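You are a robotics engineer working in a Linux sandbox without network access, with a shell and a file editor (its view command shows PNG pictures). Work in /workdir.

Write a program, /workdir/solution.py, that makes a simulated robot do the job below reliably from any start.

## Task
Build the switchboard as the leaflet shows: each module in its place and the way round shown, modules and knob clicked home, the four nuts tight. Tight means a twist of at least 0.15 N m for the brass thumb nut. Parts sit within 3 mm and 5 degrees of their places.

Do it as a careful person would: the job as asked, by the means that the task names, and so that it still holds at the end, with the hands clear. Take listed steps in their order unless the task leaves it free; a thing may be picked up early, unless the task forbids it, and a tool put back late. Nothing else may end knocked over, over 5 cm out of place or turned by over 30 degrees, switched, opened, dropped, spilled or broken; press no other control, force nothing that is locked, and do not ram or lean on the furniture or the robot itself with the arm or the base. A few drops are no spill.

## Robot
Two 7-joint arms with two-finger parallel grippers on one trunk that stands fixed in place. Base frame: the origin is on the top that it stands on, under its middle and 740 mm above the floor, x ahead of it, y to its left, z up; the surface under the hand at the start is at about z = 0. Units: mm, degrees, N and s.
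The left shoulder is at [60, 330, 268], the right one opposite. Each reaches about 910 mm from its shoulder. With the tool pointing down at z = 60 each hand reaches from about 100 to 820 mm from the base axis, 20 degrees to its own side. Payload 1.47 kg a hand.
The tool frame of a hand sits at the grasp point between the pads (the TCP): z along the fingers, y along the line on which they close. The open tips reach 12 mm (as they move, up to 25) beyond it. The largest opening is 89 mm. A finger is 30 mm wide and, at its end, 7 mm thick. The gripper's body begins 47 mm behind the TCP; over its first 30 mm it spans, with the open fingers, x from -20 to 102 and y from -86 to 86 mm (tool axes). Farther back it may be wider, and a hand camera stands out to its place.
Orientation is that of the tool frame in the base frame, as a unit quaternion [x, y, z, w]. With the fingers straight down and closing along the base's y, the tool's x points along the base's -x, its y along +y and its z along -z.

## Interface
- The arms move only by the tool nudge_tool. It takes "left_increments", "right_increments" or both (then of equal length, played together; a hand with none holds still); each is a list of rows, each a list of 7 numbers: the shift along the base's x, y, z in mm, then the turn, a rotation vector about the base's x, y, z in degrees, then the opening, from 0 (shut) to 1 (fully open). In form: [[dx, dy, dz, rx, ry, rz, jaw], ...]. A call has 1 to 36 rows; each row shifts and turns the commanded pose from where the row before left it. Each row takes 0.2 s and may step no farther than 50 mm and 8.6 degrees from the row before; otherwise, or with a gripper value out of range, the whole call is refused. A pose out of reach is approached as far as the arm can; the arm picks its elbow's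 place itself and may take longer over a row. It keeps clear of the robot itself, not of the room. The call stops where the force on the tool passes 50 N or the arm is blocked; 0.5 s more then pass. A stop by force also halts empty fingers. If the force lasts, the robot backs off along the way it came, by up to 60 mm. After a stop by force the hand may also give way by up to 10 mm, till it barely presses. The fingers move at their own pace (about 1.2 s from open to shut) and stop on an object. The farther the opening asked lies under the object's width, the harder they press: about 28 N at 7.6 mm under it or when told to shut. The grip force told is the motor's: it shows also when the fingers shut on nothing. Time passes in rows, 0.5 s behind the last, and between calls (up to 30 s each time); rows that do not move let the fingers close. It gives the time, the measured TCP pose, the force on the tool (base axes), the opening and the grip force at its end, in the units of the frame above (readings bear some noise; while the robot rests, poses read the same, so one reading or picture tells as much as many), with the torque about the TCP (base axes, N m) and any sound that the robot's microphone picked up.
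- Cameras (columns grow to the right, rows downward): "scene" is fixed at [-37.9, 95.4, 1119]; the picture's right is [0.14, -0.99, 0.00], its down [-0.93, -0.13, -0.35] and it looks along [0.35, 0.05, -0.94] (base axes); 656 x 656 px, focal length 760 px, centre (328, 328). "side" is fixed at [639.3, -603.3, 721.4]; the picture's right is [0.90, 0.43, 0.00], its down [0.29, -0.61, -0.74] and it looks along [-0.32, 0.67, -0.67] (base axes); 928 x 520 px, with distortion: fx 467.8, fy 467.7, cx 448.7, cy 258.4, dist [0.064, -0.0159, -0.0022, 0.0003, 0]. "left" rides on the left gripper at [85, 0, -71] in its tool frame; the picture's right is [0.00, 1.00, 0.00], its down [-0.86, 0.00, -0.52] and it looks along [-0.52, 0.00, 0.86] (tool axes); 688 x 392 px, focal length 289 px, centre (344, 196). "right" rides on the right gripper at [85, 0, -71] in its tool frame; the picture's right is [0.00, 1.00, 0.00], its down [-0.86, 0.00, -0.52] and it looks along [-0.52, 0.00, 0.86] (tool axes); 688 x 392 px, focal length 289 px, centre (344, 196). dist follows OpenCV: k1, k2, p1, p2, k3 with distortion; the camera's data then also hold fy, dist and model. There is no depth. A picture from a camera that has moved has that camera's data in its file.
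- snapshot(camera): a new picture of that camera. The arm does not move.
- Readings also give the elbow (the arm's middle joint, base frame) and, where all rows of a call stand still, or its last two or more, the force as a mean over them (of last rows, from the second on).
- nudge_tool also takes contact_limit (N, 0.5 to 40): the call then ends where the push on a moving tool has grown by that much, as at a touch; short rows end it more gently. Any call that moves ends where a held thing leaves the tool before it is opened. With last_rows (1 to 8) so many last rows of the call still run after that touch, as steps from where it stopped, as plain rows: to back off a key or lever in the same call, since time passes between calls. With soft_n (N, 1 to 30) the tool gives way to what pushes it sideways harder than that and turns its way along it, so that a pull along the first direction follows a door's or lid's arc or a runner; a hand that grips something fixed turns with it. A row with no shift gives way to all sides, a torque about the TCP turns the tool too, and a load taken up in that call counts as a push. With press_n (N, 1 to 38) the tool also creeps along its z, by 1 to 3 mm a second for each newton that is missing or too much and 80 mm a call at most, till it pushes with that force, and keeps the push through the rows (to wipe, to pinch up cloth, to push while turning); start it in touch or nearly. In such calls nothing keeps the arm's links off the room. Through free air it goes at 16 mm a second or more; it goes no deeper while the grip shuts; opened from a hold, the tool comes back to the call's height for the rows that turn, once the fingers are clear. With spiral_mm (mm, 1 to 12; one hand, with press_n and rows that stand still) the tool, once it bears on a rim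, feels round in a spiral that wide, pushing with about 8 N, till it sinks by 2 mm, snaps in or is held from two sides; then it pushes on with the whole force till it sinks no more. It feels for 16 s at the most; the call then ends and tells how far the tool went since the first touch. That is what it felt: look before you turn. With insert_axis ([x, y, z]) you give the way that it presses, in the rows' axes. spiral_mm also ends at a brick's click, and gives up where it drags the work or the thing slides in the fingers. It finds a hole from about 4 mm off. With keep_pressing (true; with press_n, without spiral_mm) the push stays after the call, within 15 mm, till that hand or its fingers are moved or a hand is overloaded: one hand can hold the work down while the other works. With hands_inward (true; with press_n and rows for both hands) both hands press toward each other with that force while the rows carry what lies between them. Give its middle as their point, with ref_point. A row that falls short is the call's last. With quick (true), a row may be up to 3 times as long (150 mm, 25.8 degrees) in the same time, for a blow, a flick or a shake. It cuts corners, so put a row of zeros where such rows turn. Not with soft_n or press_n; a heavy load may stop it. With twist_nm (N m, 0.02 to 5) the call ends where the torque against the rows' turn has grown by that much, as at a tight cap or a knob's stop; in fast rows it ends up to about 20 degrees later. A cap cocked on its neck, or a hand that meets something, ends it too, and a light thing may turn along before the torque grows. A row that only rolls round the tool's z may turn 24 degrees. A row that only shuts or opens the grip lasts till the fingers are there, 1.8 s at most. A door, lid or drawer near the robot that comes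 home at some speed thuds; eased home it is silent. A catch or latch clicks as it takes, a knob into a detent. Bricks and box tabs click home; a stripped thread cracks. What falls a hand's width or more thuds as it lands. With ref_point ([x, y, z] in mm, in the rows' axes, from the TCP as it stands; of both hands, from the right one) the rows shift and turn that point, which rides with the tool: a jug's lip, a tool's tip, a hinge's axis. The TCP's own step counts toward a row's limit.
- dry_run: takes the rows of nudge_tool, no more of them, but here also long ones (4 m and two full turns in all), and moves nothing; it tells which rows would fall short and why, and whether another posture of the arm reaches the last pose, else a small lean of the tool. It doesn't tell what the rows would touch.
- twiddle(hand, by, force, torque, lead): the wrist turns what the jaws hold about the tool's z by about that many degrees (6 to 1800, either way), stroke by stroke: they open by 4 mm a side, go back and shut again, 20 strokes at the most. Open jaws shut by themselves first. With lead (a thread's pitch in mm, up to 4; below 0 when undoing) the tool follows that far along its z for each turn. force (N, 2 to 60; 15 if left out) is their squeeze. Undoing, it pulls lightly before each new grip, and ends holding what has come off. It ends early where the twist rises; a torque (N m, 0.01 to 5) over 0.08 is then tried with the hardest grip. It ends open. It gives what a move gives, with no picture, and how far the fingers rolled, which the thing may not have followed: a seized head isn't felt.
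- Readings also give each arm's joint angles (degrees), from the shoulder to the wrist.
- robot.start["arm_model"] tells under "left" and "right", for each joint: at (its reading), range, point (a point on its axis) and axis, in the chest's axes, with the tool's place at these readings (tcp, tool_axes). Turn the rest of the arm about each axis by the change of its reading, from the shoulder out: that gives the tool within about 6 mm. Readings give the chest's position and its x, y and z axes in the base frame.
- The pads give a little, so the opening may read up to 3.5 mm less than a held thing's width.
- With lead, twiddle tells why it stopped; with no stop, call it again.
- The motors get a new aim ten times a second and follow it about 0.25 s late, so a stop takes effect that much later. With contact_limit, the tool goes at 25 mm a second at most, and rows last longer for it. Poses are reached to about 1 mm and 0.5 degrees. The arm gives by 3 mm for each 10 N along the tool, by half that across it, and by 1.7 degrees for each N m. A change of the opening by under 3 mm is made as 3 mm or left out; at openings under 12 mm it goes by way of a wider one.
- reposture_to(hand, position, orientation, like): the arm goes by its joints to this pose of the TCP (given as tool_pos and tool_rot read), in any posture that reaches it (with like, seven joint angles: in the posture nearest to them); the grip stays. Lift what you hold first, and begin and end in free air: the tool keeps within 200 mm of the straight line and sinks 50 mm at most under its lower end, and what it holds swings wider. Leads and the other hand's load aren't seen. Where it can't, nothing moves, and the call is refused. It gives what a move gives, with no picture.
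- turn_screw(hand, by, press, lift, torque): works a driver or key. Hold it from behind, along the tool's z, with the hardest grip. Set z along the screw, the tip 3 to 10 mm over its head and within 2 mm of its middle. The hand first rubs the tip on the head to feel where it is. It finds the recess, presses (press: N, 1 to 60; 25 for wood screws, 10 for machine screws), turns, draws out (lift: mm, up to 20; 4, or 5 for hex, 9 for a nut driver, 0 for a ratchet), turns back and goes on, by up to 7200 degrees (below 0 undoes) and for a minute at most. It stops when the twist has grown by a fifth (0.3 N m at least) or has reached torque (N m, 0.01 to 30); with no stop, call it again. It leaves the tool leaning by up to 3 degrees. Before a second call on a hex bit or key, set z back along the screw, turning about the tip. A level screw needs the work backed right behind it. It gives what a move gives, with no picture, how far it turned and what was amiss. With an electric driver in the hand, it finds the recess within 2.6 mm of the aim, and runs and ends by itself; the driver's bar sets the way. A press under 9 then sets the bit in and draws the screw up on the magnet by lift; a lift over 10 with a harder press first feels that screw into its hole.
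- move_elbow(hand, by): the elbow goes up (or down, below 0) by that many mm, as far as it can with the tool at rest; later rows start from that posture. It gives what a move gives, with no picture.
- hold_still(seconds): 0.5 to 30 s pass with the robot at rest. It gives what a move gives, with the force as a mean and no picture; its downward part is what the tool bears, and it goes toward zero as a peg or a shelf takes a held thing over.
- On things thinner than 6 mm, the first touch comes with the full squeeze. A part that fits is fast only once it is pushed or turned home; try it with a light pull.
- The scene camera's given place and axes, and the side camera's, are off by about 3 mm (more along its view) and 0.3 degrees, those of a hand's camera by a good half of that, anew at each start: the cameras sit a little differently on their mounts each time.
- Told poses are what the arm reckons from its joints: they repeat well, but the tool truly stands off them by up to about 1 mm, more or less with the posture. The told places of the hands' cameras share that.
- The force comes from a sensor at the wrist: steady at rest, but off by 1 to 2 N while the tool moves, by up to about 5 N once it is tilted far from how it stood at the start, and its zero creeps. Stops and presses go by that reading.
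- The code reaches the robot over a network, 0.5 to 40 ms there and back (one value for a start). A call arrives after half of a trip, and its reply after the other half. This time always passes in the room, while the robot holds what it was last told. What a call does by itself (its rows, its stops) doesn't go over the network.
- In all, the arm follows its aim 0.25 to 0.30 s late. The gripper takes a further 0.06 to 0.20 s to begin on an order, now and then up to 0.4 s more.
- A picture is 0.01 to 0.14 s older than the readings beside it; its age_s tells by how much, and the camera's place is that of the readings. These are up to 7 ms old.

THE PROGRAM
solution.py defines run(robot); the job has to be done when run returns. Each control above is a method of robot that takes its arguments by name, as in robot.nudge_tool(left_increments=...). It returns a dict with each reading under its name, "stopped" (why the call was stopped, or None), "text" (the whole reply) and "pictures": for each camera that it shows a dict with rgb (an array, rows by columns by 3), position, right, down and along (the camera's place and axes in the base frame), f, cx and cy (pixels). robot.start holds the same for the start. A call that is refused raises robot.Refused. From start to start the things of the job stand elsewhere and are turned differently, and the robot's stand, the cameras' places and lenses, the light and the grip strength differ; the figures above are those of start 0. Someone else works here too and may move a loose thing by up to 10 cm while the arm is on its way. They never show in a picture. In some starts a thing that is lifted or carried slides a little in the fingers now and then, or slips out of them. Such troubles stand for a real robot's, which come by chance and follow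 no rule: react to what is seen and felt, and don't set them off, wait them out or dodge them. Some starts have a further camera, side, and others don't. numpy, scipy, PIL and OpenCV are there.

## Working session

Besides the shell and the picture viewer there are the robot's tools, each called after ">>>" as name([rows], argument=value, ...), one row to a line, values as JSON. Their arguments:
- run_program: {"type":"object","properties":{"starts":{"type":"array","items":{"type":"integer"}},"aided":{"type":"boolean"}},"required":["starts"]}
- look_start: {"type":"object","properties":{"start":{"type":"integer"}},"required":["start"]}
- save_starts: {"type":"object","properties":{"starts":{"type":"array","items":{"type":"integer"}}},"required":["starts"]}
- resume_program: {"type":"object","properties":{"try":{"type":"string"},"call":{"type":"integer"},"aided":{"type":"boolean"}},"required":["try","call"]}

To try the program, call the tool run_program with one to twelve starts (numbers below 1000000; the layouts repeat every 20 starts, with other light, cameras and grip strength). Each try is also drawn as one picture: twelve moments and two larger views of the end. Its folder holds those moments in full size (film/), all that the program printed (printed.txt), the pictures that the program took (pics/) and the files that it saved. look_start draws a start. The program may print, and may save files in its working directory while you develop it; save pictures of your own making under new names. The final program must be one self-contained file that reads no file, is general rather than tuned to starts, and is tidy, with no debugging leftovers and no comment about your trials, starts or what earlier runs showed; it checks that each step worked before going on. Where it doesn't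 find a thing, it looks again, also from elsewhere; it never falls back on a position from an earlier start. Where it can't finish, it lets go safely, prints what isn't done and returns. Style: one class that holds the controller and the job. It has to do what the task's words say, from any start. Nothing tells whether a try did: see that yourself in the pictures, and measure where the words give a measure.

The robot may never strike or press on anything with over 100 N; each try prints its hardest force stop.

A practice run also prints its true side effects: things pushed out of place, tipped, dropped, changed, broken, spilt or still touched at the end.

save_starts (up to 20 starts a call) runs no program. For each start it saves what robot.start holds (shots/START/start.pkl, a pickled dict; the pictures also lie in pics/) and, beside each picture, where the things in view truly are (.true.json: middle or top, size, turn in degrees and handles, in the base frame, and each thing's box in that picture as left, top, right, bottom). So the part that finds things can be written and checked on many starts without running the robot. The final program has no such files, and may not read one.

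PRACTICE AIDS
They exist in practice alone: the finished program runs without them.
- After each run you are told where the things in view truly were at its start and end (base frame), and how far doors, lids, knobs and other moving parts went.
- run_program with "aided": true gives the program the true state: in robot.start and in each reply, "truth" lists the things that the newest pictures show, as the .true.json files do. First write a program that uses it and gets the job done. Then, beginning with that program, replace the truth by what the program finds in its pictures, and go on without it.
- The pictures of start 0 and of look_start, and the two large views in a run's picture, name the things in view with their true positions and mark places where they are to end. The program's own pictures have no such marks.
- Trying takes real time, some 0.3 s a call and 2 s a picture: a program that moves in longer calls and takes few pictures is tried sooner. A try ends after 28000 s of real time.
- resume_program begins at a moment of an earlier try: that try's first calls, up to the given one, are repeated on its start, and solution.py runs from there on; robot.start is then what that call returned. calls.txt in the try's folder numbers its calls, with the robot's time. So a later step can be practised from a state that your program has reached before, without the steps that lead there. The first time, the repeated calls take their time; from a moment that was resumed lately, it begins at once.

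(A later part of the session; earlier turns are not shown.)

```bash
cd /workdir; cat src/a_head.py src/b1_shapes.py
```

```text
"""Builds the modular switchboard that the leaflet shows, with two arms and their hand cameras.

Lengths are mm, angles degrees, poses 4 x 4 matrices in the base frame. A part's own frame has its
origin under its middle, z out of its face and y toward the top of the leaflet's view from above.
"""
from contextlib import suppress
from functools import lru_cache
from heapq import heappop, heappush
from itertools import count, cycle, product
from types import SimpleNamespace as Record

import cv2
import numpy as np
from scipy.spatial import ConvexHull
from scipy.spatial.transform import Rotation

HANDS = ("left", "right")
UP = np.array([0.0, 0.0, 1.0])
FULL_OPENING = 89.0
DOWNWARD = np.diag([-1.0, 1.0, -1.0, 1.0])
CAMERA_PLACE = np.array([85.0, 0.0, -71.0])
CAMERA_LEAN = 31.07
HOVER = 80.0
ELBOW_ROOM = 45.0
LINK_RADIUS = 62.0
# The shifts and turns that are open to a thing which lies flat, and to one which lies anyhow.
FLAT, ANYHOW = np.array([1, 1, 0, 0, 0, 1]), np.ones(6)

BOX_TOP, GRID_TOP, COVER_TOP, STUD_TOP, STRIP_TOP = 40.0, 46.0, 51.0, 66.0, 14.0
BODY_HEIGHT, CAP_TOP, KNOB_TOP, NUT_TOP = 18.0, 28.0, 16.0, 22.0
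PLATE = (250.0, 170.0)
STUDS = ((-110, 68), (110, -68), (110, 68), (-110, -68))
WIDE = ("charger", "fan", "socket")
NARROW = ("lamp", "breaker", "rocker")
ROUND = ("knob", "nut")
PLATES = ("grid", "cover")
# The leaflet's steps 3 to 5: each module with the middle of its slot on the grid.
SLOTS = (("charger", 0, -37), ("fan", 0, 37), ("socket", -45, -37), ("socket", 45, -37),
         ("lamp", -56.25, 37), ("breaker", -78.75, 37),
         ("rocker", -33.75, 37), ("rocker", 33.75, 37), ("rocker", 56.25, 37),
         ("rocker", 78.75, 37), ("rocker", -78.75, -37), ("rocker", 78.75, -37))
# The leaflet's steps 2 to 8: each part with its place on the box.
STEPS = (("grid", 0, 0, BOX_TOP), *((*slot, GRID_TOP - BODY_HEIGHT) for slot in SLOTS),
         ("knob", 0, 37, GRID_TOP - BODY_HEIGHT + CAP_TOP), ("cover", 0, 0, GRID_TOP),
         *(("nut", *stud, COVER_TOP) for stud in STUDS))
# For each kind: how far above its seat the hand lowers it, from where on it is surely on its way in,
# the most force for that, and how far the fingers then open.
INSERTION = {"grid": (-2, 2.5, 12, 46), "cover": (14, 16, 8, 36), "knob": (1, 8, 19, 35), "nut": (2, 9, 4, 31),
             **dict.fromkeys(WIDE + NARROW, (6.5, 14.5, 14, 54))}
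STOCK = {"charger": 1, "fan": 1, "socket": 2, "lamp": 1, "breaker": 1, "rocker": 6, "knob": 1, "nut": 4}

# How each material differs from the green mat around it, as the mean and the spread of three
# logarithms: red against blue, green against both, and brightness.
COLOURS = {"black": ((0.06, -0.12, -0.9), (0.08, 0.07, 0.5)), "white": ((0.11, -0.15, 0.6), (0.045, 0.04, 0.4)),
           "grey": ((0.0, -0.15, 0.1), (0.04, 0.04, 0.35)), "blue": ((-0.52, -0.13, 0.05), (0.13, 0.05, 0.45)),
           "red": ((1.0, -0.44, -0.4), (0.38, 0.15, 0.5)), "orange": ((1.3, -0.05, -0.3), (0.35, 0.1, 0.5)),
           "brass": ((1.2, 0.15, 0.0), (0.35, 0.15, 0.7)), "wood": ((0.6, -0.16, -0.35), (0.18, 0.07, 0.55)),
           "beige": ((0.34, -0.1, 0.7), (0.07, 0.04, 0.3))}
MATERIALS = tuple(COLOURS)


# ---------------------------------------------------------------- poses

def pose(place=(0, 0, 0), yaw=0.0, pitch=0.0, roll=0.0):
    (sy, sp, sr), (cy, cp, cr) = (f(np.radians([yaw, pitch, roll])) for f in (np.sin, np.cos))
    return np.array([[cy * cp, cy * sp * sr - sy * cr, cy * sp * cr + sy * sr, place[0]],
                     [sy * cp, sy * sp * sr + cy * cr, sy * sp * cr - cy * sr, place[1]],
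                     [-sp, cp * sr, cp * cr, place[2]], [0, 0, 0, 1]])


def tool_pose(place, yaw=0.0, pitch=0.0, roll=0.0):
    """A hand's pose; with all angles zero it points down and its camera is toward the robot."""
    return pose(place, yaw, pitch, roll) @ DOWNWARD


def camera_at(place, yaw, lean=0.0):
    """A hand's pose in which its camera is at a place and looks down, or by lean more toward the fingers."""
    tool = tool_pose((0, 0, 0), yaw, CAMERA_LEAN - lean)
    return shifted(tool, place - apply(tool, CAMERA_PLACE))


def tool_numbers(tool):
    """The place, yaw, pitch and roll that give this pose in tool_pose."""
    m = tool @ DOWNWARD
    angles = np.arctan2(m[1, 0], m[0, 0]), -np.arcsin(np.clip(m[2, 0], -1, 1)), np.arctan2(m[2, 1], m[2, 2])
    return np.r_[tool[:3, 3], np.degrees(angles)]


def inverse(frame):
    result = np.eye(4)
    result[:3, :3] = frame[:3, :3].T
    result[:3, 3] = -frame[:3, :3].T @ frame[:3, 3]
    return result


def apply(frame, points):
    return np.asarray(points, float) @ frame[:3, :3].T + frame[:3, 3]


def shifted(frame, by):
    result = frame.copy()
    result[:3, 3] += by
    return result


def turned(frame, angle, about):
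    """The pose turned about the upright through a point."""
    return pose(about, angle) @ shifted(frame, -np.asarray(about))


def upright(frame):
    """The pose of a thing that stands on the table, nearest to this one."""
    return pose(frame[:3, 3] * (1, 1, 0), heading(frame[:, 0]))


def small_move(step):
    """The pose made of a shift and a rotation vector."""
    result = pose(step[:3])
    result[:3, :3] = Rotation.from_rotvec(step[3:], degrees=True).as_matrix()
    return result


def stepped(frames, steps, middle):
    """Each of the poses after each of the steps: a shift, and a rotation vector about the thing's middle."""
    result = np.repeat(frames[:, None], len(steps), 1)
    result[..., :3, :3] = Rotation.from_rotvec(steps[:, 3:], degrees=True).as_matrix() @ result[..., :3, :3]
    result[..., :3, 3] += steps[:, :3] + (frames[:, None, :3, :3] - result[..., :3, :3]) @ middle
    return result


def difference(start, end):
    """The shift and rotation vector, in the base's axes, that lead from one pose to another."""
    turn = Rotation.from_matrix(end[:3, :3] @ start[:3, :3].T).as_rotvec(degrees=True)
    return np.r_[end[:3, 3] - start[:3, 3], turn]


def lattice(reach, spacing):
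    """Level offsets in a square pattern, out to this distance."""
    steps = np.arange(-reach, reach + 1, spacing)
    offsets = np.array(list(product(steps, steps, [0.0])))
    return offsets[norm(offsets) < 1.2 * reach]


def heading(vector):
    return np.degrees(np.arctan2(vector[1], vector[0]))


def wrap(angle):
    return (angle + 180) % 360 - 180


def norm(vectors):
    return np.linalg.norm(vectors, axis=-1)


def unit(vectors):
    return vectors / (norm(vectors)[..., None] + 1e-12)



# ---------------------------------------------------------------- shapes

def oblong(width, height, x=0.0, y=0.0):
    return np.array([[-1, -1], [1, -1], [1, 1], [-1, 1]]) * [width / 2, height / 2] + [x, y]


def disc(diameter, x=0.0, y=0.0):
    angles = np.radians(np.arange(0.5, 16) * 22.5)
    return np.c_[np.cos(angles), np.sin(angles)] * diameter * 0.507 + [x, y]


def ring(outline, height):
    return np.c_[outline, np.full(len(outline), height)]


def edge_rows(start, end, faces, spacing, smooth=False):
    """Points along an edge, each with the edge's way and the normals of the two faces that meet there."""
    count = max(1, round(norm(end - start) / spacing))
    return [np.r_[start + (end - start) * (i + 0.5) / count, unit(end - start), faces[0], faces[1], smooth]
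            for i in range(count)]


def face_rows(polygon, normal, material, spacing):
    """Points all over a face, each with the face's normal, its share of the area and its material."""
    axes = np.array([unit(polygon[1] - polygon[0]), unit(np.cross(normal, polygon[1] - polygon[0]))])
    flat = (polygon - polygon[0]) @ axes.T
    low, size = flat.min(0), np.ptp(flat, axis=0)
    counts = np.ceil(size / spacing).astype(int)
    cells = low + (np.argwhere(np.ones(counts)) + 0.5) * size / counts
    return [np.r_[polygon[0] + cell @ axes, normal, np.prod(size / counts), MATERIALS.index(material)]
            for cell in cells[within(flat, cells)]]


def within(outline, points):
    sides, offsets = np.roll(outline, -1, 0) - outline, points[:, None] - outline
    return (sides[:, 0] * offsets[..., 1] >= sides[:, 1] * offsets[..., 0]).all(1)


def prism(outline, bottom, top, material, top_outline=None, spacing=2.0):
    """A convex solid between two level outlines."""
    low, high = ring(outline, bottom), ring(outline if top_outline is None else top_outline, top)
    sides = unit(np.cross(low - np.roll(low, 1, 0), high - low))
    edges, faces = [], face_rows(high, UP, material, spacing) + face_rows(low[::-1], -UP, material, spacing)
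    for i, side in enumerate(sides):
        edges += edge_rows(high[i - 1], high[i], (UP, side), spacing) + edge_rows(low[i - 1], low[i], (-UP, side), spacing)
        edges += edge_rows(low[i - 1], high[i - 1], (sides[i - 1], side), spacing, smooth=len(sides) > 4)
        faces += face_rows(np.array([low[i - 1], low[i], high[i], high[i - 1]]), side, material, spacing)
    planes = np.c_[np.vstack([sides, UP, -UP]), -np.r_[(sides * low).sum(1), top, -bottom]]
    return Record(edges=np.array(edges), faces=np.array(faces), solids=[planes], corners=np.vstack([low, high]))


def marked(shape, outlines, height, material=None, spacing=2.0):
    """The shape with patches of another material on a level face; without a material they are openings."""
    edges, faces = list(shape.edges), shape.faces.copy()
    normal = UP if height == shape.corners[:, 2].max() else -UP
    for outline in outlines:
        border = ring(outline, height)
        edges += [row for i in range(len(border)) for row in edge_rows(border[i - 1], border[i], (normal, normal), spacing)]
        inside = within(outline, faces[:, :2]) & (np.abs(faces[:, 2] - height) < 0.01)
        if material:
            faces[inside, 7] = MATERIALS.index(material)
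        else:
            faces = faces[~inside]
    return Record(edges=np.array(edges), faces=faces, solids=shape.solids, corners=shape.corners)


def moved(shape, frame):
    def carry(rows, vectors):
        turned = [rows[:, 3 * i:3 * i + 3] @ frame[:3, :3].T for i in range(1, vectors + 1)]
        return np.hstack([apply(frame, rows[:, :3]), *turned, rows[:, 3 * vectors + 3:]])
    return Record(edges=carry(shape.edges, 3), faces=carry(shape.faces, 1), corners=apply(frame, shape.corners),
                  solids=[planes @ inverse(frame) for planes in shape.solids])


def joined(*shapes):
    solids = [planes for shape in shapes for planes in shape.solids]
    faces = np.vstack([shape.faces for shape in shapes])
    outside = faces[:, :3] + 0.1 * faces[:, 3:6]
    faces = faces[np.all([(outside @ planes[:, :3].T + planes[:, 3]).max(1) > 0 for planes in solids], axis=0)]
    return Record(edges=np.vstack([shape.edges for shape in shapes]), solids=solids,
                  faces=np.random.default_rng(0).permutation(faces), corners=np.vstack([s.corners for s in shapes]))


def module_shape(kind):
    body, cap = (41.1, 44.4) if kind in WIDE else (18.7, 22)
    colour = {"charger": "grey", "fan": "blue", "lamp": "red", "breaker": "black"}.get(kind, "white")
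    face = prism(oblong(cap, 44.6), BODY_HEIGHT, CAP_TOP, colour)
    back = prism(oblong(body - 4.6, 33.8), 0, 3, "black", oblong(body, 38.4))
    parts = [marked(back, [oblong(8, 7, 0, y) for y in (-11, 11)], 0, "brass"),
             prism(oblong(body, 38.4), 3, BODY_HEIGHT, "black")]
    if kind == "charger":
        face = marked(face, [oblong(13.2, 5.35, 0, y) for y in (-9.2, 9.2)], CAP_TOP, "black")
    elif kind == "socket":
        pins = (8, 0, 9.5), (5.25, -10.2, -2.6), (5.25, 10.2, -2.6), (6.6, -9.45, -13.6), (6.6, 9.45, -13.6)
        face = marked(face, [disc(*pin) for pin in pins], CAP_TOP, "black")
    elif kind == "fan":
        parts.append(prism(disc(5.8), CAP_TOP, 37, "grey"))
    elif kind == "lamp":
        parts.append(prism(disc(14), CAP_TOP, 32, "red", disc(8)))
    elif kind == "breaker":
        parts.append(prism(oblong(11.3, 7.7, 0, -9), CAP_TOP, 35, "orange"))
    else:
        paddle = marked(prism(oblong(18.2, 40.3), -4, 0, "white"), [oblong(10, 4, 0, 14.5)], 0, "red")
        parts.append(moved(paddle, pose((0, 0, 30.5), roll=-4)))
    return joined(face, *parts)


def openings_of(kind):
    if kind == "grid":
        return [oblong(41.85 if module in WIDE else 19.35, 39.3, x, y) for module, x, y in SLOTS]
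    return [oblong(181, 46.3, 0, y) for y in (-37, 37)] if kind == "cover" else []


@lru_cache(None)
def shape_of(kind):
    """The shape of a kind of thing; a number stands for the box with that many of the steps done."""
    if isinstance(kind, int):
        box = marked(prism(oblong(*PLATE), 0, BOX_TOP, "wood", spacing=5), [oblong(194.4, 138.6)], BOX_TOP, "wood", 5)
        studs = [prism(disc(4.6, *stud), BOX_TOP, STUD_TOP - 1.5, "brass") for stud in STUDS]
        return joined(box, *studs, *(moved(shape_of(part), pose(place)) for part, *place in STEPS[:kind]))
    if kind == "knob":
        body = marked(prism(disc(26), 0, 14.2, "black"), [disc(6.2)], 0, "black")
        return joined(body, prism(disc(26), 14.2, KNOB_TOP, "black", disc(22.5)))
    if kind == "nut":
        head = marked(prism(disc(22), 10.5, NUT_TOP, "brass"), [disc(4.9)], NUT_TOP, "black")
        return joined(marked(prism(disc(14.8), 0, 10.5, "brass"), [disc(4.9)], 0, "black"), head)
    if kind in PLATES:
        thickness, material = (GRID_TOP - BOX_TOP, "grey") if kind == "grid" else (COVER_TOP - GRID_TOP, "beige")
        holes = openings_of(kind) + [disc(5.6, *stud) for stud in STUDS]
        plate = marked(prism(oblong(*PLATE), 0, thickness, material, spacing=5), holes, thickness, spacing=5)
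        bars = ((250, 27.7, 0, 0), (250, 24.9, 0, 72.6), (250, 24.9, 0, -72.6), (34.5, 170, 107.8, 0), (34.5, 170, -107.8, 0))
        if kind == "cover":
            plate.solids = [prism(oblong(*bar), 0, thickness, material, spacing=50).solids[0] for bar in bars]
        return joined(plate)
    if kind == "leaflet":
        return joined(prism(oblong(160, 420, 80), 0, 267, "white", oblong(6, 420, 157), spacing=15))
    return module_shape(kind)


@lru_cache(None)
def rests_of(kind):
    """The poses in which a part can lie on the table, its middle over the origin; upright comes first."""
    if kind not in STOCK:
        return [pose()]
    points = shape_of(kind).corners
    middle, planes, rests = middle_of(kind), ConvexHull(points).equations, []
    downs = [-UP, (-1, 0, 0), UP] + {"knob": [], "nut": [(-1, 0, -0.5)]}.get(kind, [(1, 0, 0), (0, 1, 0), (0, -1, 0)])
    for down in downs:
        plane = planes[np.argmax((planes[:, :3] @ down) / -(planes[:, :3] @ middle + planes[:, 3]))]
        rest = pose()
        rest[:3, :3] = Rotation.align_vectors([-UP], [plane[:3]])[0].as_matrix()
        rests.append(shifted(rest, [*-apply(rest, middle)[:2], -plane[3]]))
    return rests


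def middle_of(kind):
    return UP * (16 if kind in WIDE + NARROW else {"knob": KNOB_TOP / 2, "nut": 13}.get(kind, 0))


def like_turns(kind):
    """The turns about its own z that leave a thing as it was."""
    return range(0, 360, 30) if kind in ROUND else (0, 180) if kind in (0, "cover", "charger", "fan", "lamp") else (0,)
```

```bash
cd /workdir; cat src/b2_edges.py src/b3_colours.py
```

```text
# ---------------------------------------------------------------- fitting shapes to edges in pictures

def make_view(picture, mount):
    told = pose(picture["position"])
    told[:3, :3] = Rotation.from_matrix(np.c_[picture["right"], picture["down"], picture["along"]]).as_matrix()
    rgb = cv2.GaussianBlur(picture["rgb"].astype(np.float32), (0, 0), 0.7)
    usable = np.pad(np.ones(np.subtract(rgb.shape[:2], 6), np.uint8), 3)
    return Record(camera=told @ mount, focal=picture["f"], rgb=rgb, usable=usable,
                  centre=np.array([picture["cx"], picture["cy"]]) - 0.5)


def project(view, points):
    """The pixels of points that are given in the camera's own frame."""
    return points[..., :2] / points[..., 2:].clip(1) * view.focal + view.centre


def pixel_index(view, pixels):
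    """Rows and columns for looking pixels up; those outside the picture land on its unusable border."""
    rows, columns = view.usable.shape
    return (pixels[..., 1] + 0.5).clip(0, rows - 1).astype(int), (pixels[..., 0] + 0.5).clip(0, columns - 1).astype(int)


def silhouette(view, points, margin):
    """The mask of the convex body with these corners, widened by so many pixels."""
    points, mask = apply(inverse(view.camera), points), np.zeros_like(view.usable)
    ahead, behind = points[points[:, 2] >= 15], points[points[:, 2] < 15, None]
    if len(ahead):
        cuts = ahead + (behind - ahead) * (ahead[:, 2:] - 15) / (ahead[:, 2:] - behind[..., 2:])
        hull = cv2.convexHull(project(view, np.vstack([ahead, *cuts])).round().astype(np.int32))
        cv2.fillConvexPoly(mask, hull, 1)
        cv2.polylines(mask, [hull], True, 1, 2 * margin + 1)
    return mask > 0


def covered(view, kind, frame, margin):
    """The mask of what a thing hides; a plate's openings stay free."""
    mask = silhouette(view, apply(frame, shape_of(kind).corners), margin)
    for outline in openings_of(kind):
        below, above = (silhouette(view, apply(frame, ring(outline, height)), 0) for height in (0, 6))
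        mask &= cv2.erode(np.uint8(below & above), np.ones((2 * margin + 1,) * 2, np.uint8)) == 0
    return mask


def in_sight(shape, points, eye):
    """Which of the points on a shape aren't hidden from the eye by the shape itself."""
    rays, clear = unit(eye - points), np.ones(len(points), bool)
    for planes in shape.solids:
        gap, rate = -(points @ planes[:, :3].T + planes[:, 3] + 0.05), rays @ planes[:, :3].T + 1e-9
        enter, leave = np.where(rate < 0, gap / rate, 0.1).max(1), np.where(rate > 0, gap / rate, 1e9).min(1)
        clear &= enter.clip(0.1) >= leave
    return clear


def seen_edges(view, shape, frame):
    """The visible edge points of a shape at this pose in the camera's frame, their pixels and normals."""
    eye, edges = inverse(frame)[:3, 3], shape.edges
    first, second = (((eye - edges[:, :3]) * edges[:, i:i + 3]).sum(1) > 0 for i in (6, 9))
    pixels = project(view, apply(frame, edges[:, :3]))
    keep = np.where(edges[:, 12] > 0, first != second, first | second) & (view.usable[pixel_index(view, pixels)] > 0)
    keep[keep] = in_sight(shape, edges[keep, :3], eye)
    edges, pixels = edges[keep], pixels[keep]
    along = unit(project(view, apply(frame, edges[:, :3] + 0.1 * edges[:, 3:6])) - pixels)
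    return edges[:, :3], pixels, along[:, ::-1] * [1, -1]


def edge_profiles(view, pixels, normals, reach):
    """How sharply the picture changes across each edge point, in quarter pixels from -reach to reach."""
    offsets = np.arange(-4 * reach - 3, 4 * reach + 4)[:, None] / 4
    colours = 0
    for aside in (-1, 0, 1):
        at = ((pixels + aside * normals[:, ::-1] * [1, -1])[:, None] + offsets * normals[:, None]).astype(np.float32)
        colours = colours + cv2.remap(view.rgb, at[..., 0], at[..., 1], cv2.INTER_CUBIC, borderMode=cv2.BORDER_REPLICATE) / 3
    return norm(colours[:, 6:] - colours[:, :-6]) / np.sqrt(4 * colours[:, 3:-3].mean(2).clip(8) + 50)


def measure_edges(views, shape, placing, values, spread, reach):
    """Edge profiles in all views, and how far each edge point moves across itself with each value."""
    profiles, rates = [np.zeros((0, 8 * reach + 1))], [np.zeros((0, len(values)))]
    for view in views:
        points, pixels, normals = seen_edges(view, shape, placing(view, values))
        if len(points):
            profiles.append(edge_profiles(view, pixels, normals, reach))
            moves = [project(view, apply(placing(view, values + step), points)) - pixels for step in np.diag(spread) / 100]
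            rates.append((np.array(moves) * normals).sum(2).T * 100)
    return np.vstack(profiles), np.vstack(rates)


def best_shift(profiles, rates):
    """The change of the values, within one spread each, that lays most edge points on edges."""
    random, best = np.random.default_rng(0), np.zeros((1, rates.shape[1]))
    strength, rows = np.tanh(profiles / 3), np.arange(len(profiles))
    for width in (1, 0.35, 0.15):
        tries = np.vstack([best, (best + random.uniform(-width, width, (900 // len(best), *best.shape)).clip(-1, 1)).reshape(-1, best.shape[1])])
        columns = (4 * tries @ rates.T + profiles.shape[1] / 2).clip(0, profiles.shape[1] - 1).astype(int)
        best = tries[np.argsort(-strength[rows, columns].mean(1))[:12]]
    return best[0]


def align(views, shape, placing, spread, search=True):
    """Fits the values of placing(view, values), which gives the shape's pose in a view's camera frame.

    Returns them with the share of the visible edge points that lie on an edge.
    """
    values, spread = np.zeros(len(spread)), np.array(spread, float)
    if search:
        profiles, rates = measure_edges(views, shape, placing, values, spread, 16)
        values += best_shift(profiles, rates) * spread if len(rates) else 0
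    for reach in (3, 2, 2):
        profiles, rates = measure_edges(views, shape, placing, values, spread, reach)
        if len(rates) < 12:
            return values, 0.0
        offsets, rows = np.arange(1 - 4 * reach, 4 * reach) / 4, np.arange(len(rates))
        before, middle, after = profiles[:, :-2], profiles[:, 1:-1], profiles[:, 2:]
        peaks = ((middle >= before) & (middle > after)) * middle
        i = (np.sqrt(peaks) * np.exp(-(offsets / reach) ** 2)).argmax(1)
        found = offsets[i] + ((before - after) / (before - 2 * middle + after).clip(None, -1e-6))[rows, i].clip(-1, 1) / 8
        trust, step = np.tanh(peaks[rows, i]) ** 2, np.zeros(len(values))
        for _ in range(5):
            weights = trust / (1 + ((found - rates @ step) / (0.25 * reach)) ** 2)
            step = np.linalg.solve((rates.T * weights) @ rates + np.eye(len(values)), (rates.T * weights) @ found - values / spread)
        values += step * spread
    return values, float(np.mean(trust * np.exp(-((found - rates @ step) / 0.9) ** 2)))


def fit_in_place(views, kind, frame, spread):
    """A thing's pose after shifts and turns of about these spreads; those without a spread are left out."""
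    def shoved(values):
        return stepped(frame[None], (values @ np.eye(6)[spread > 0])[None], middle_of(kind))[0, 0]

    values, quality = align(views, shape_of(kind), lambda view, v: inverse(view.camera) @ shoved(v), spread[spread > 0])
    return shoved(values), quality


def fit_in_hand(view, shape, tool, grip, slack):
    """A held thing's pose in the tool frame; slack is how far it can slide across and along the fingers, and swing."""
    def slipped(values):
        return pose(UP * 18) @ small_move(values) @ shifted(grip, UP * -18)

    values, quality = align([view], shape, lambda view, v: inverse(view.camera) @ tool @ slipped(v),
                            (slack[0], 0.8, slack[1], 0.6, slack[2], 0.6))
    return slipped(values), quality


def fit_mount(views, shape, frame):
    """How a hand's camera truly sits on its mount, from views of one level thing with the hand turned."""
    def slid(values):
        return frame @ pose((*values[:2], 0), values[2])

    values, quality = align(views, shape, lambda view, v: inverse(view.camera @ small_move(v[3:])) @ slid(v),
                            (2, 2, 0.5, 2, 2, 4, 0.25, 0.25, 0.25), search=False)
    return slid(values), small_move(values[3:]), quality


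# ---------------------------------------------------------------- finding things by their colours

def colour_features(view):
    return np.log(view.rgb + 4) @ np.float32([[1, -0.5, 1 / 3], [0, 1, 1 / 3], [-1, -0.5, 1 / 3]])


def mat_colour(view):
    """The hue that the mat has in this camera: that of the greenest large part of the picture."""
    hues = colour_features(view)[::3, ::3, :2].reshape(-1, 2)
    return np.median(hues[hues[:, 1] > np.percentile(hues[:, 1], 93) - 0.05], axis=0)


def weigh_colours(view, hue):
    """Adds where the mat is seen, and for each material how much each pixel speaks for it, from -1 to 1."""
    def spread_out(values):
        small = cv2.resize(values, None, fx=1 / 8, fy=1 / 8, interpolation=cv2.INTER_AREA)
        return cv2.resize(cv2.GaussianBlur(small, (0, 0), 4), values.shape[::-1])

    def like_mat(hues):
        return 1 / (1 + np.square(hues / np.float32([0.11, 0.07])).sum(2) ** 3)

    features = colour_features(view) - np.float32([*hue, 0])
    weights = like_mat(features[..., :2]) * view.usable + np.float32(1e-4)
    features[..., 2] -= spread_out(weights * features[..., 2]) / spread_out(weights)
    dark = 0.5 - np.tanh(5 * (features[..., 2] + 0.95)) / 2
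    glare = ((view.rgb[..., 0] - 228) / 18).clip(0, 1)
    mat = like_mat(features[..., :2] + features[..., 2:].clip(-0.8, 0) * np.float32([0.09, 0.04])) * (1 - dark) * (1 - glare)
    view.mat = cv2.morphologyEx((mat > 0.5) * view.usable, cv2.MORPH_OPEN, np.ones((7, 7), np.uint8))
    view.foreign, view.evidence = mat < 0.5, np.empty((len(COLOURS), *mat.shape), np.float32)
    for layer, (material, (mean, spread)) in zip(view.evidence, COLOURS.items()):
        alike = 1 / (1 + (np.square((features - np.float32(mean)) / np.float32(spread)).sum(2) / 8) ** 2)
        if material == "black":
            alike = np.maximum(alike, dark * (features[..., 1] > -0.25))
        elif material == "brass":
            alike = np.maximum(alike, 0.7 * (features[..., 2] > 0.8) * (features[..., 0] > 0.18))
        if material in ("white", "beige", "brass"):
            alike = np.maximum(alike, 0.8 * glare * (view.rgb[..., 1] > 200))
        layer[:] = (1 - mat) * (1.2 * alike - 0.2) - mat
    view.open = view.usable.copy()


def on_level(view, pixels, height):
    """Where the rays through these pixels meet a level; rays that don't are taken very far."""
    rays = np.c_[(pixels - view.centre) / view.focal, np.ones(len(pixels))] @ view.camera[:3, :3].T
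    return view.camera[:3, 3] + rays * (height - view.camera[2, 3]) / rays[:, 2:].clip(None, -1e-3)


def support(views, faces, frames):
    """For a shape at each of many poses: the summed evidence under its faces, and their pixels in view and in all."""
    result = np.zeros((3, len(frames)))
    for view in views:
        seen = (inverse(view.camera) @ frames).astype(np.float32)
        turn = seen[:, :3, :3].transpose(0, 2, 1)
        points = faces[:, :3].astype(np.float32) @ turn + seen[:, None, :3, 3]
        facing = -(points * (faces[:, 3:6].astype(np.float32) @ turn)).sum(2)
        areas = faces[:, 6] * facing.clip(0) * view.focal ** 2 / points[..., 2].clip(60) ** 3
        index = pixel_index(view, project(view, points))
        counted = areas * view.open[index]
        result += [(counted * view.evidence[(faces[:, 7].astype(int), *index)]).sum(1), counted.sum(1), areas.sum(1)]
    return result


def placed(frame, places, yaws):
    """A pose over the origin, brought to each of the places with each of the turns."""
    steps = np.array([[*place, 0, 0, yaw] for yaw in yaws for place in places], float)
    return stepped(frame[None], steps, inverse(frame)[:3, 3])[0].reshape(len(yaws), -1, 4, 4)


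def climb(views, kind, frames, steps, keep, samples):
    """Moves each guess toward better support, in ever smaller steps, and keeps the best of them."""
    faces = shape_of(kind).faces
    faces = faces[:samples] * np.r_[np.ones(6), max(1, len(faces) / samples), 1]
    moves = np.vstack([np.zeros(6), np.diag(steps)[steps > 0], -np.diag(steps)[steps > 0]])
    for scale, share in ((1, 1), (1, 1), (1, 0.6), (0.6, 0.6), (0.6, 0.6), (0.4, 0.6), (0.25, 0.6), (0.15, 0)):
        for _ in range(len(moves) // 6):
            tries = stepped(frames, scale * moves, middle_of(kind))
            scores = support(views, faces, tries.reshape(-1, 4, 4))[0].reshape(len(frames), -1)
            frames = tries[np.arange(len(frames)), scores.argmax(1)]
        order = np.argsort(-scores.max(1))[:max(keep, int(len(frames) * share))]
        frames, best = frames[order], scores[order].max(1)
    return list(zip(best, frames))


def is_usual(kind, frame):
    """Whether the thing stands upright or, being narrow, lies on its side."""
    return frame[2, 2] > 0.9 or (kind in NARROW and abs(frame[2, 0]) > 0.9)


def seen_faces(view, kind, frame):
    shape, eye = shape_of(kind), apply(inverse(frame), view.camera[:3, 3])
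    faces = shape.faces[((eye - shape.faces[:, :3]) * shape.faces[:, 3:6]).sum(1) > 0]
    return faces[in_sight(shape, faces[:, :3], eye)]


def discounted(view, things):
    """The view, in which the colours that known things have speak for nothing else."""
    evidence = view.evidence.copy()
    for thing in things:
        faces = seen_faces(view, thing.kind, thing.frame)
        pixels = project(view, apply(inverse(view.camera) @ thing.frame, faces[:, :3]))
        for material in set(faces[:, 7].astype(int)):
            mask = np.zeros_like(view.usable)
            mask[pixel_index(view, pixels[faces[:, 7] == material])] = 1
            np.minimum(evidence[material], 0, out=evidence[material], where=cv2.dilate(mask, np.ones((9, 9), np.uint8)) > 0)
    return Record(**{**vars(view), "evidence": evidence})


def appraised(views, kind, frame, quality):
    """A thing at this pose, with how well its colours bear it out and how much of it is shown."""
    evidence, shown, whole = sum(support([view], seen_faces(view, kind, frame), frame[None])[:, 0] for view in views)
    return Record(kind=kind, frame=frame, quality=quality, match=evidence / (shown + 1), shown=shown / (whole + 1), pixels=shown,
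                  score=evidence * quality ** 2 * (1 if is_usual(kind, frame) else 0.65),
                  seen_from=min(norm(view.camera[:3, 3] - frame[:3, 3]) for view in views))


def judged(views, kind, frame, shift, turn, freedom=FLAT):
    return appraised(views, kind, *fit_in_place(views, kind, frame, np.repeat([shift, turn], 3) * freedom))


def is_sound(thing):
    return min(thing.match, thing.quality) > 0.25 and thing.quality + thing.match / 2 > (0.66 if thing.kind in STOCK else 0.5)


def centre(thing):
    return apply(thing.frame, middle_of(thing.kind))


def nearest_like(kind, frame, other):
    """Of the poses in which a thing is just as in this one, the nearest to another."""
    turns = range(0, 360, 2) if kind in ROUND else like_turns(kind)
    return min((frame @ pose(yaw=turn) for turn in turns), key=lambda like: norm(difference(like, other)))


def best_of(things):
    return max(things, key=lambda thing: thing.score)


def identified(views, thing):
    """The best of all modules that have this one's outline, each tried every way round."""
    thing = best_of(judged(views, thing.kind, shifted(thing.frame, offset), 3, 6 if thing.kind in STOCK else 1.5)
                    for offset in lattice(4, 4))
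    if thing.kind not in WIDE + NARROW:
        return thing
    kinds = WIDE if thing.kind in WIDE else NARROW
    turns = range(0, 360, 90 if thing.kind in WIDE and abs(thing.frame[2, 2]) > 0.9 else 180)
    return best_of(judged(views, kind, frame, 1, 1.5) for kind in kinds for frame in (thing.frame @ pose(yaw=turn) for turn in turns)
                   if frame[2, 2] > -0.5 or abs(apply(frame, shape_of(kind).corners)[:, 2].min()) < 1.5)


def recognise(views, place, kinds=STOCK):
    """The small part that best explains what the views show at this place on the table."""
    guesses = []
    for kind in kinds:
        for rest in rests_of(kind):
            yaws = [0] if kind in ROUND and abs(rest[2, 2]) > 0.9 else range(0, 360, 30)
            starts = placed(rest, [place * (1, 1, 0)], yaws)[:, 0]
            score, frame = climb(views, kind, starts, np.repeat([5, 12], 3) * FLAT, 1, 260)[0]
            guesses.append((score * (1 if is_usual(kind, rest) else 0.75), kind, frame))
    things = []
    for _, kind, frame in sorted(guesses, key=lambda guess: -guess[0])[:7]:
        things += [judged(views, kind, turned(frame, turn, apply(frame, middle_of(kind))), 3, 6) for turn in (0, 180)]
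    return identified(views, best_of(things))


def search(views, kind, places, yaws, freedom=FLAT):
    """The poses that best explain a thing of known kind, which rests near one of the places and turns."""
    faces, starts = shape_of(kind).faces[:120], []
    for frames in (frames for rest in rests_of(kind) for frames in placed(rest, places, yaws)):
        starts += list(frames[np.argsort(-support(views, faces, frames)[0])[:3]])
    steps, keep, samples = ((4, 10), 10, 260) if kind in STOCK else ((12, 6), 3, 1500)
    return [frame for _, frame in climb(views, kind, np.array(starts), np.repeat(steps, 3) * freedom, keep, samples)]


def find_large(views, kind, places, yaws=range(0, 180, 20), freedom=FLAT):
    """The box, a plate or the leaflet."""
    turns = (0,) if kind in (0, "cover", "leaflet") else (0, 180)
    return best_of(judged(views, kind, frame @ pose(yaw=turn), 5, 2, freedom)
                   for frame in search(views, kind, places, yaws, freedom) for turn in turns)


def find_askew(views, kind, places, known):
    """A thing that has fallen, and may lie at any tilt on the known ones; None unless each view tells of it."""
    telling = [discounted(view, known) for view in views]
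    if kind in PLATES:
        found = find_large(telling, kind, places, range(0, 180, 15), ANYHOW)
    else:
        turns = [0] if kind in ROUND else range(0, 360, 90 if kind in WIDE else 180)
        found = best_of(judged(telling, kind, frame @ pose(yaw=turn), 2.5, 6, ANYHOW)
                        for frame in search(telling, kind, places, range(0, 360, 30), ANYHOW) for turn in turns)
    found = judged(views, kind, found.frame, 1.5, 3 if kind in STOCK else 1, ANYHOW)
    singly = [appraised([view], kind, found.frame, found.quality) for view in telling]
    return found if is_sound(found) and all(seen.match > 0.1 or seen.shown < 0.4 for seen in singly) else None


def blobs(view, farthest):
    """The places on the table of what is in view, not the mat and not yet explained; the largest first."""
    spots = cv2.morphologyEx(view.foreign * view.open, cv2.MORPH_OPEN, np.ones((5, 5), np.uint8))
    _, _, stats, pixels = cv2.connectedComponentsWithStats(spots)
    places = on_level(view, pixels[1:], 12)
    ranges = norm(places - view.camera[:3, 3])
    areas = stats[1:, cv2.CC_STAT_AREA] * (apply(inverse(view.camera), places)[:, 2] / view.focal) ** 3 * view.focal / ranges
    return [places[i] for i in np.argsort(-areas) if areas[i] > 170 and ranges[i] < farthest]
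```

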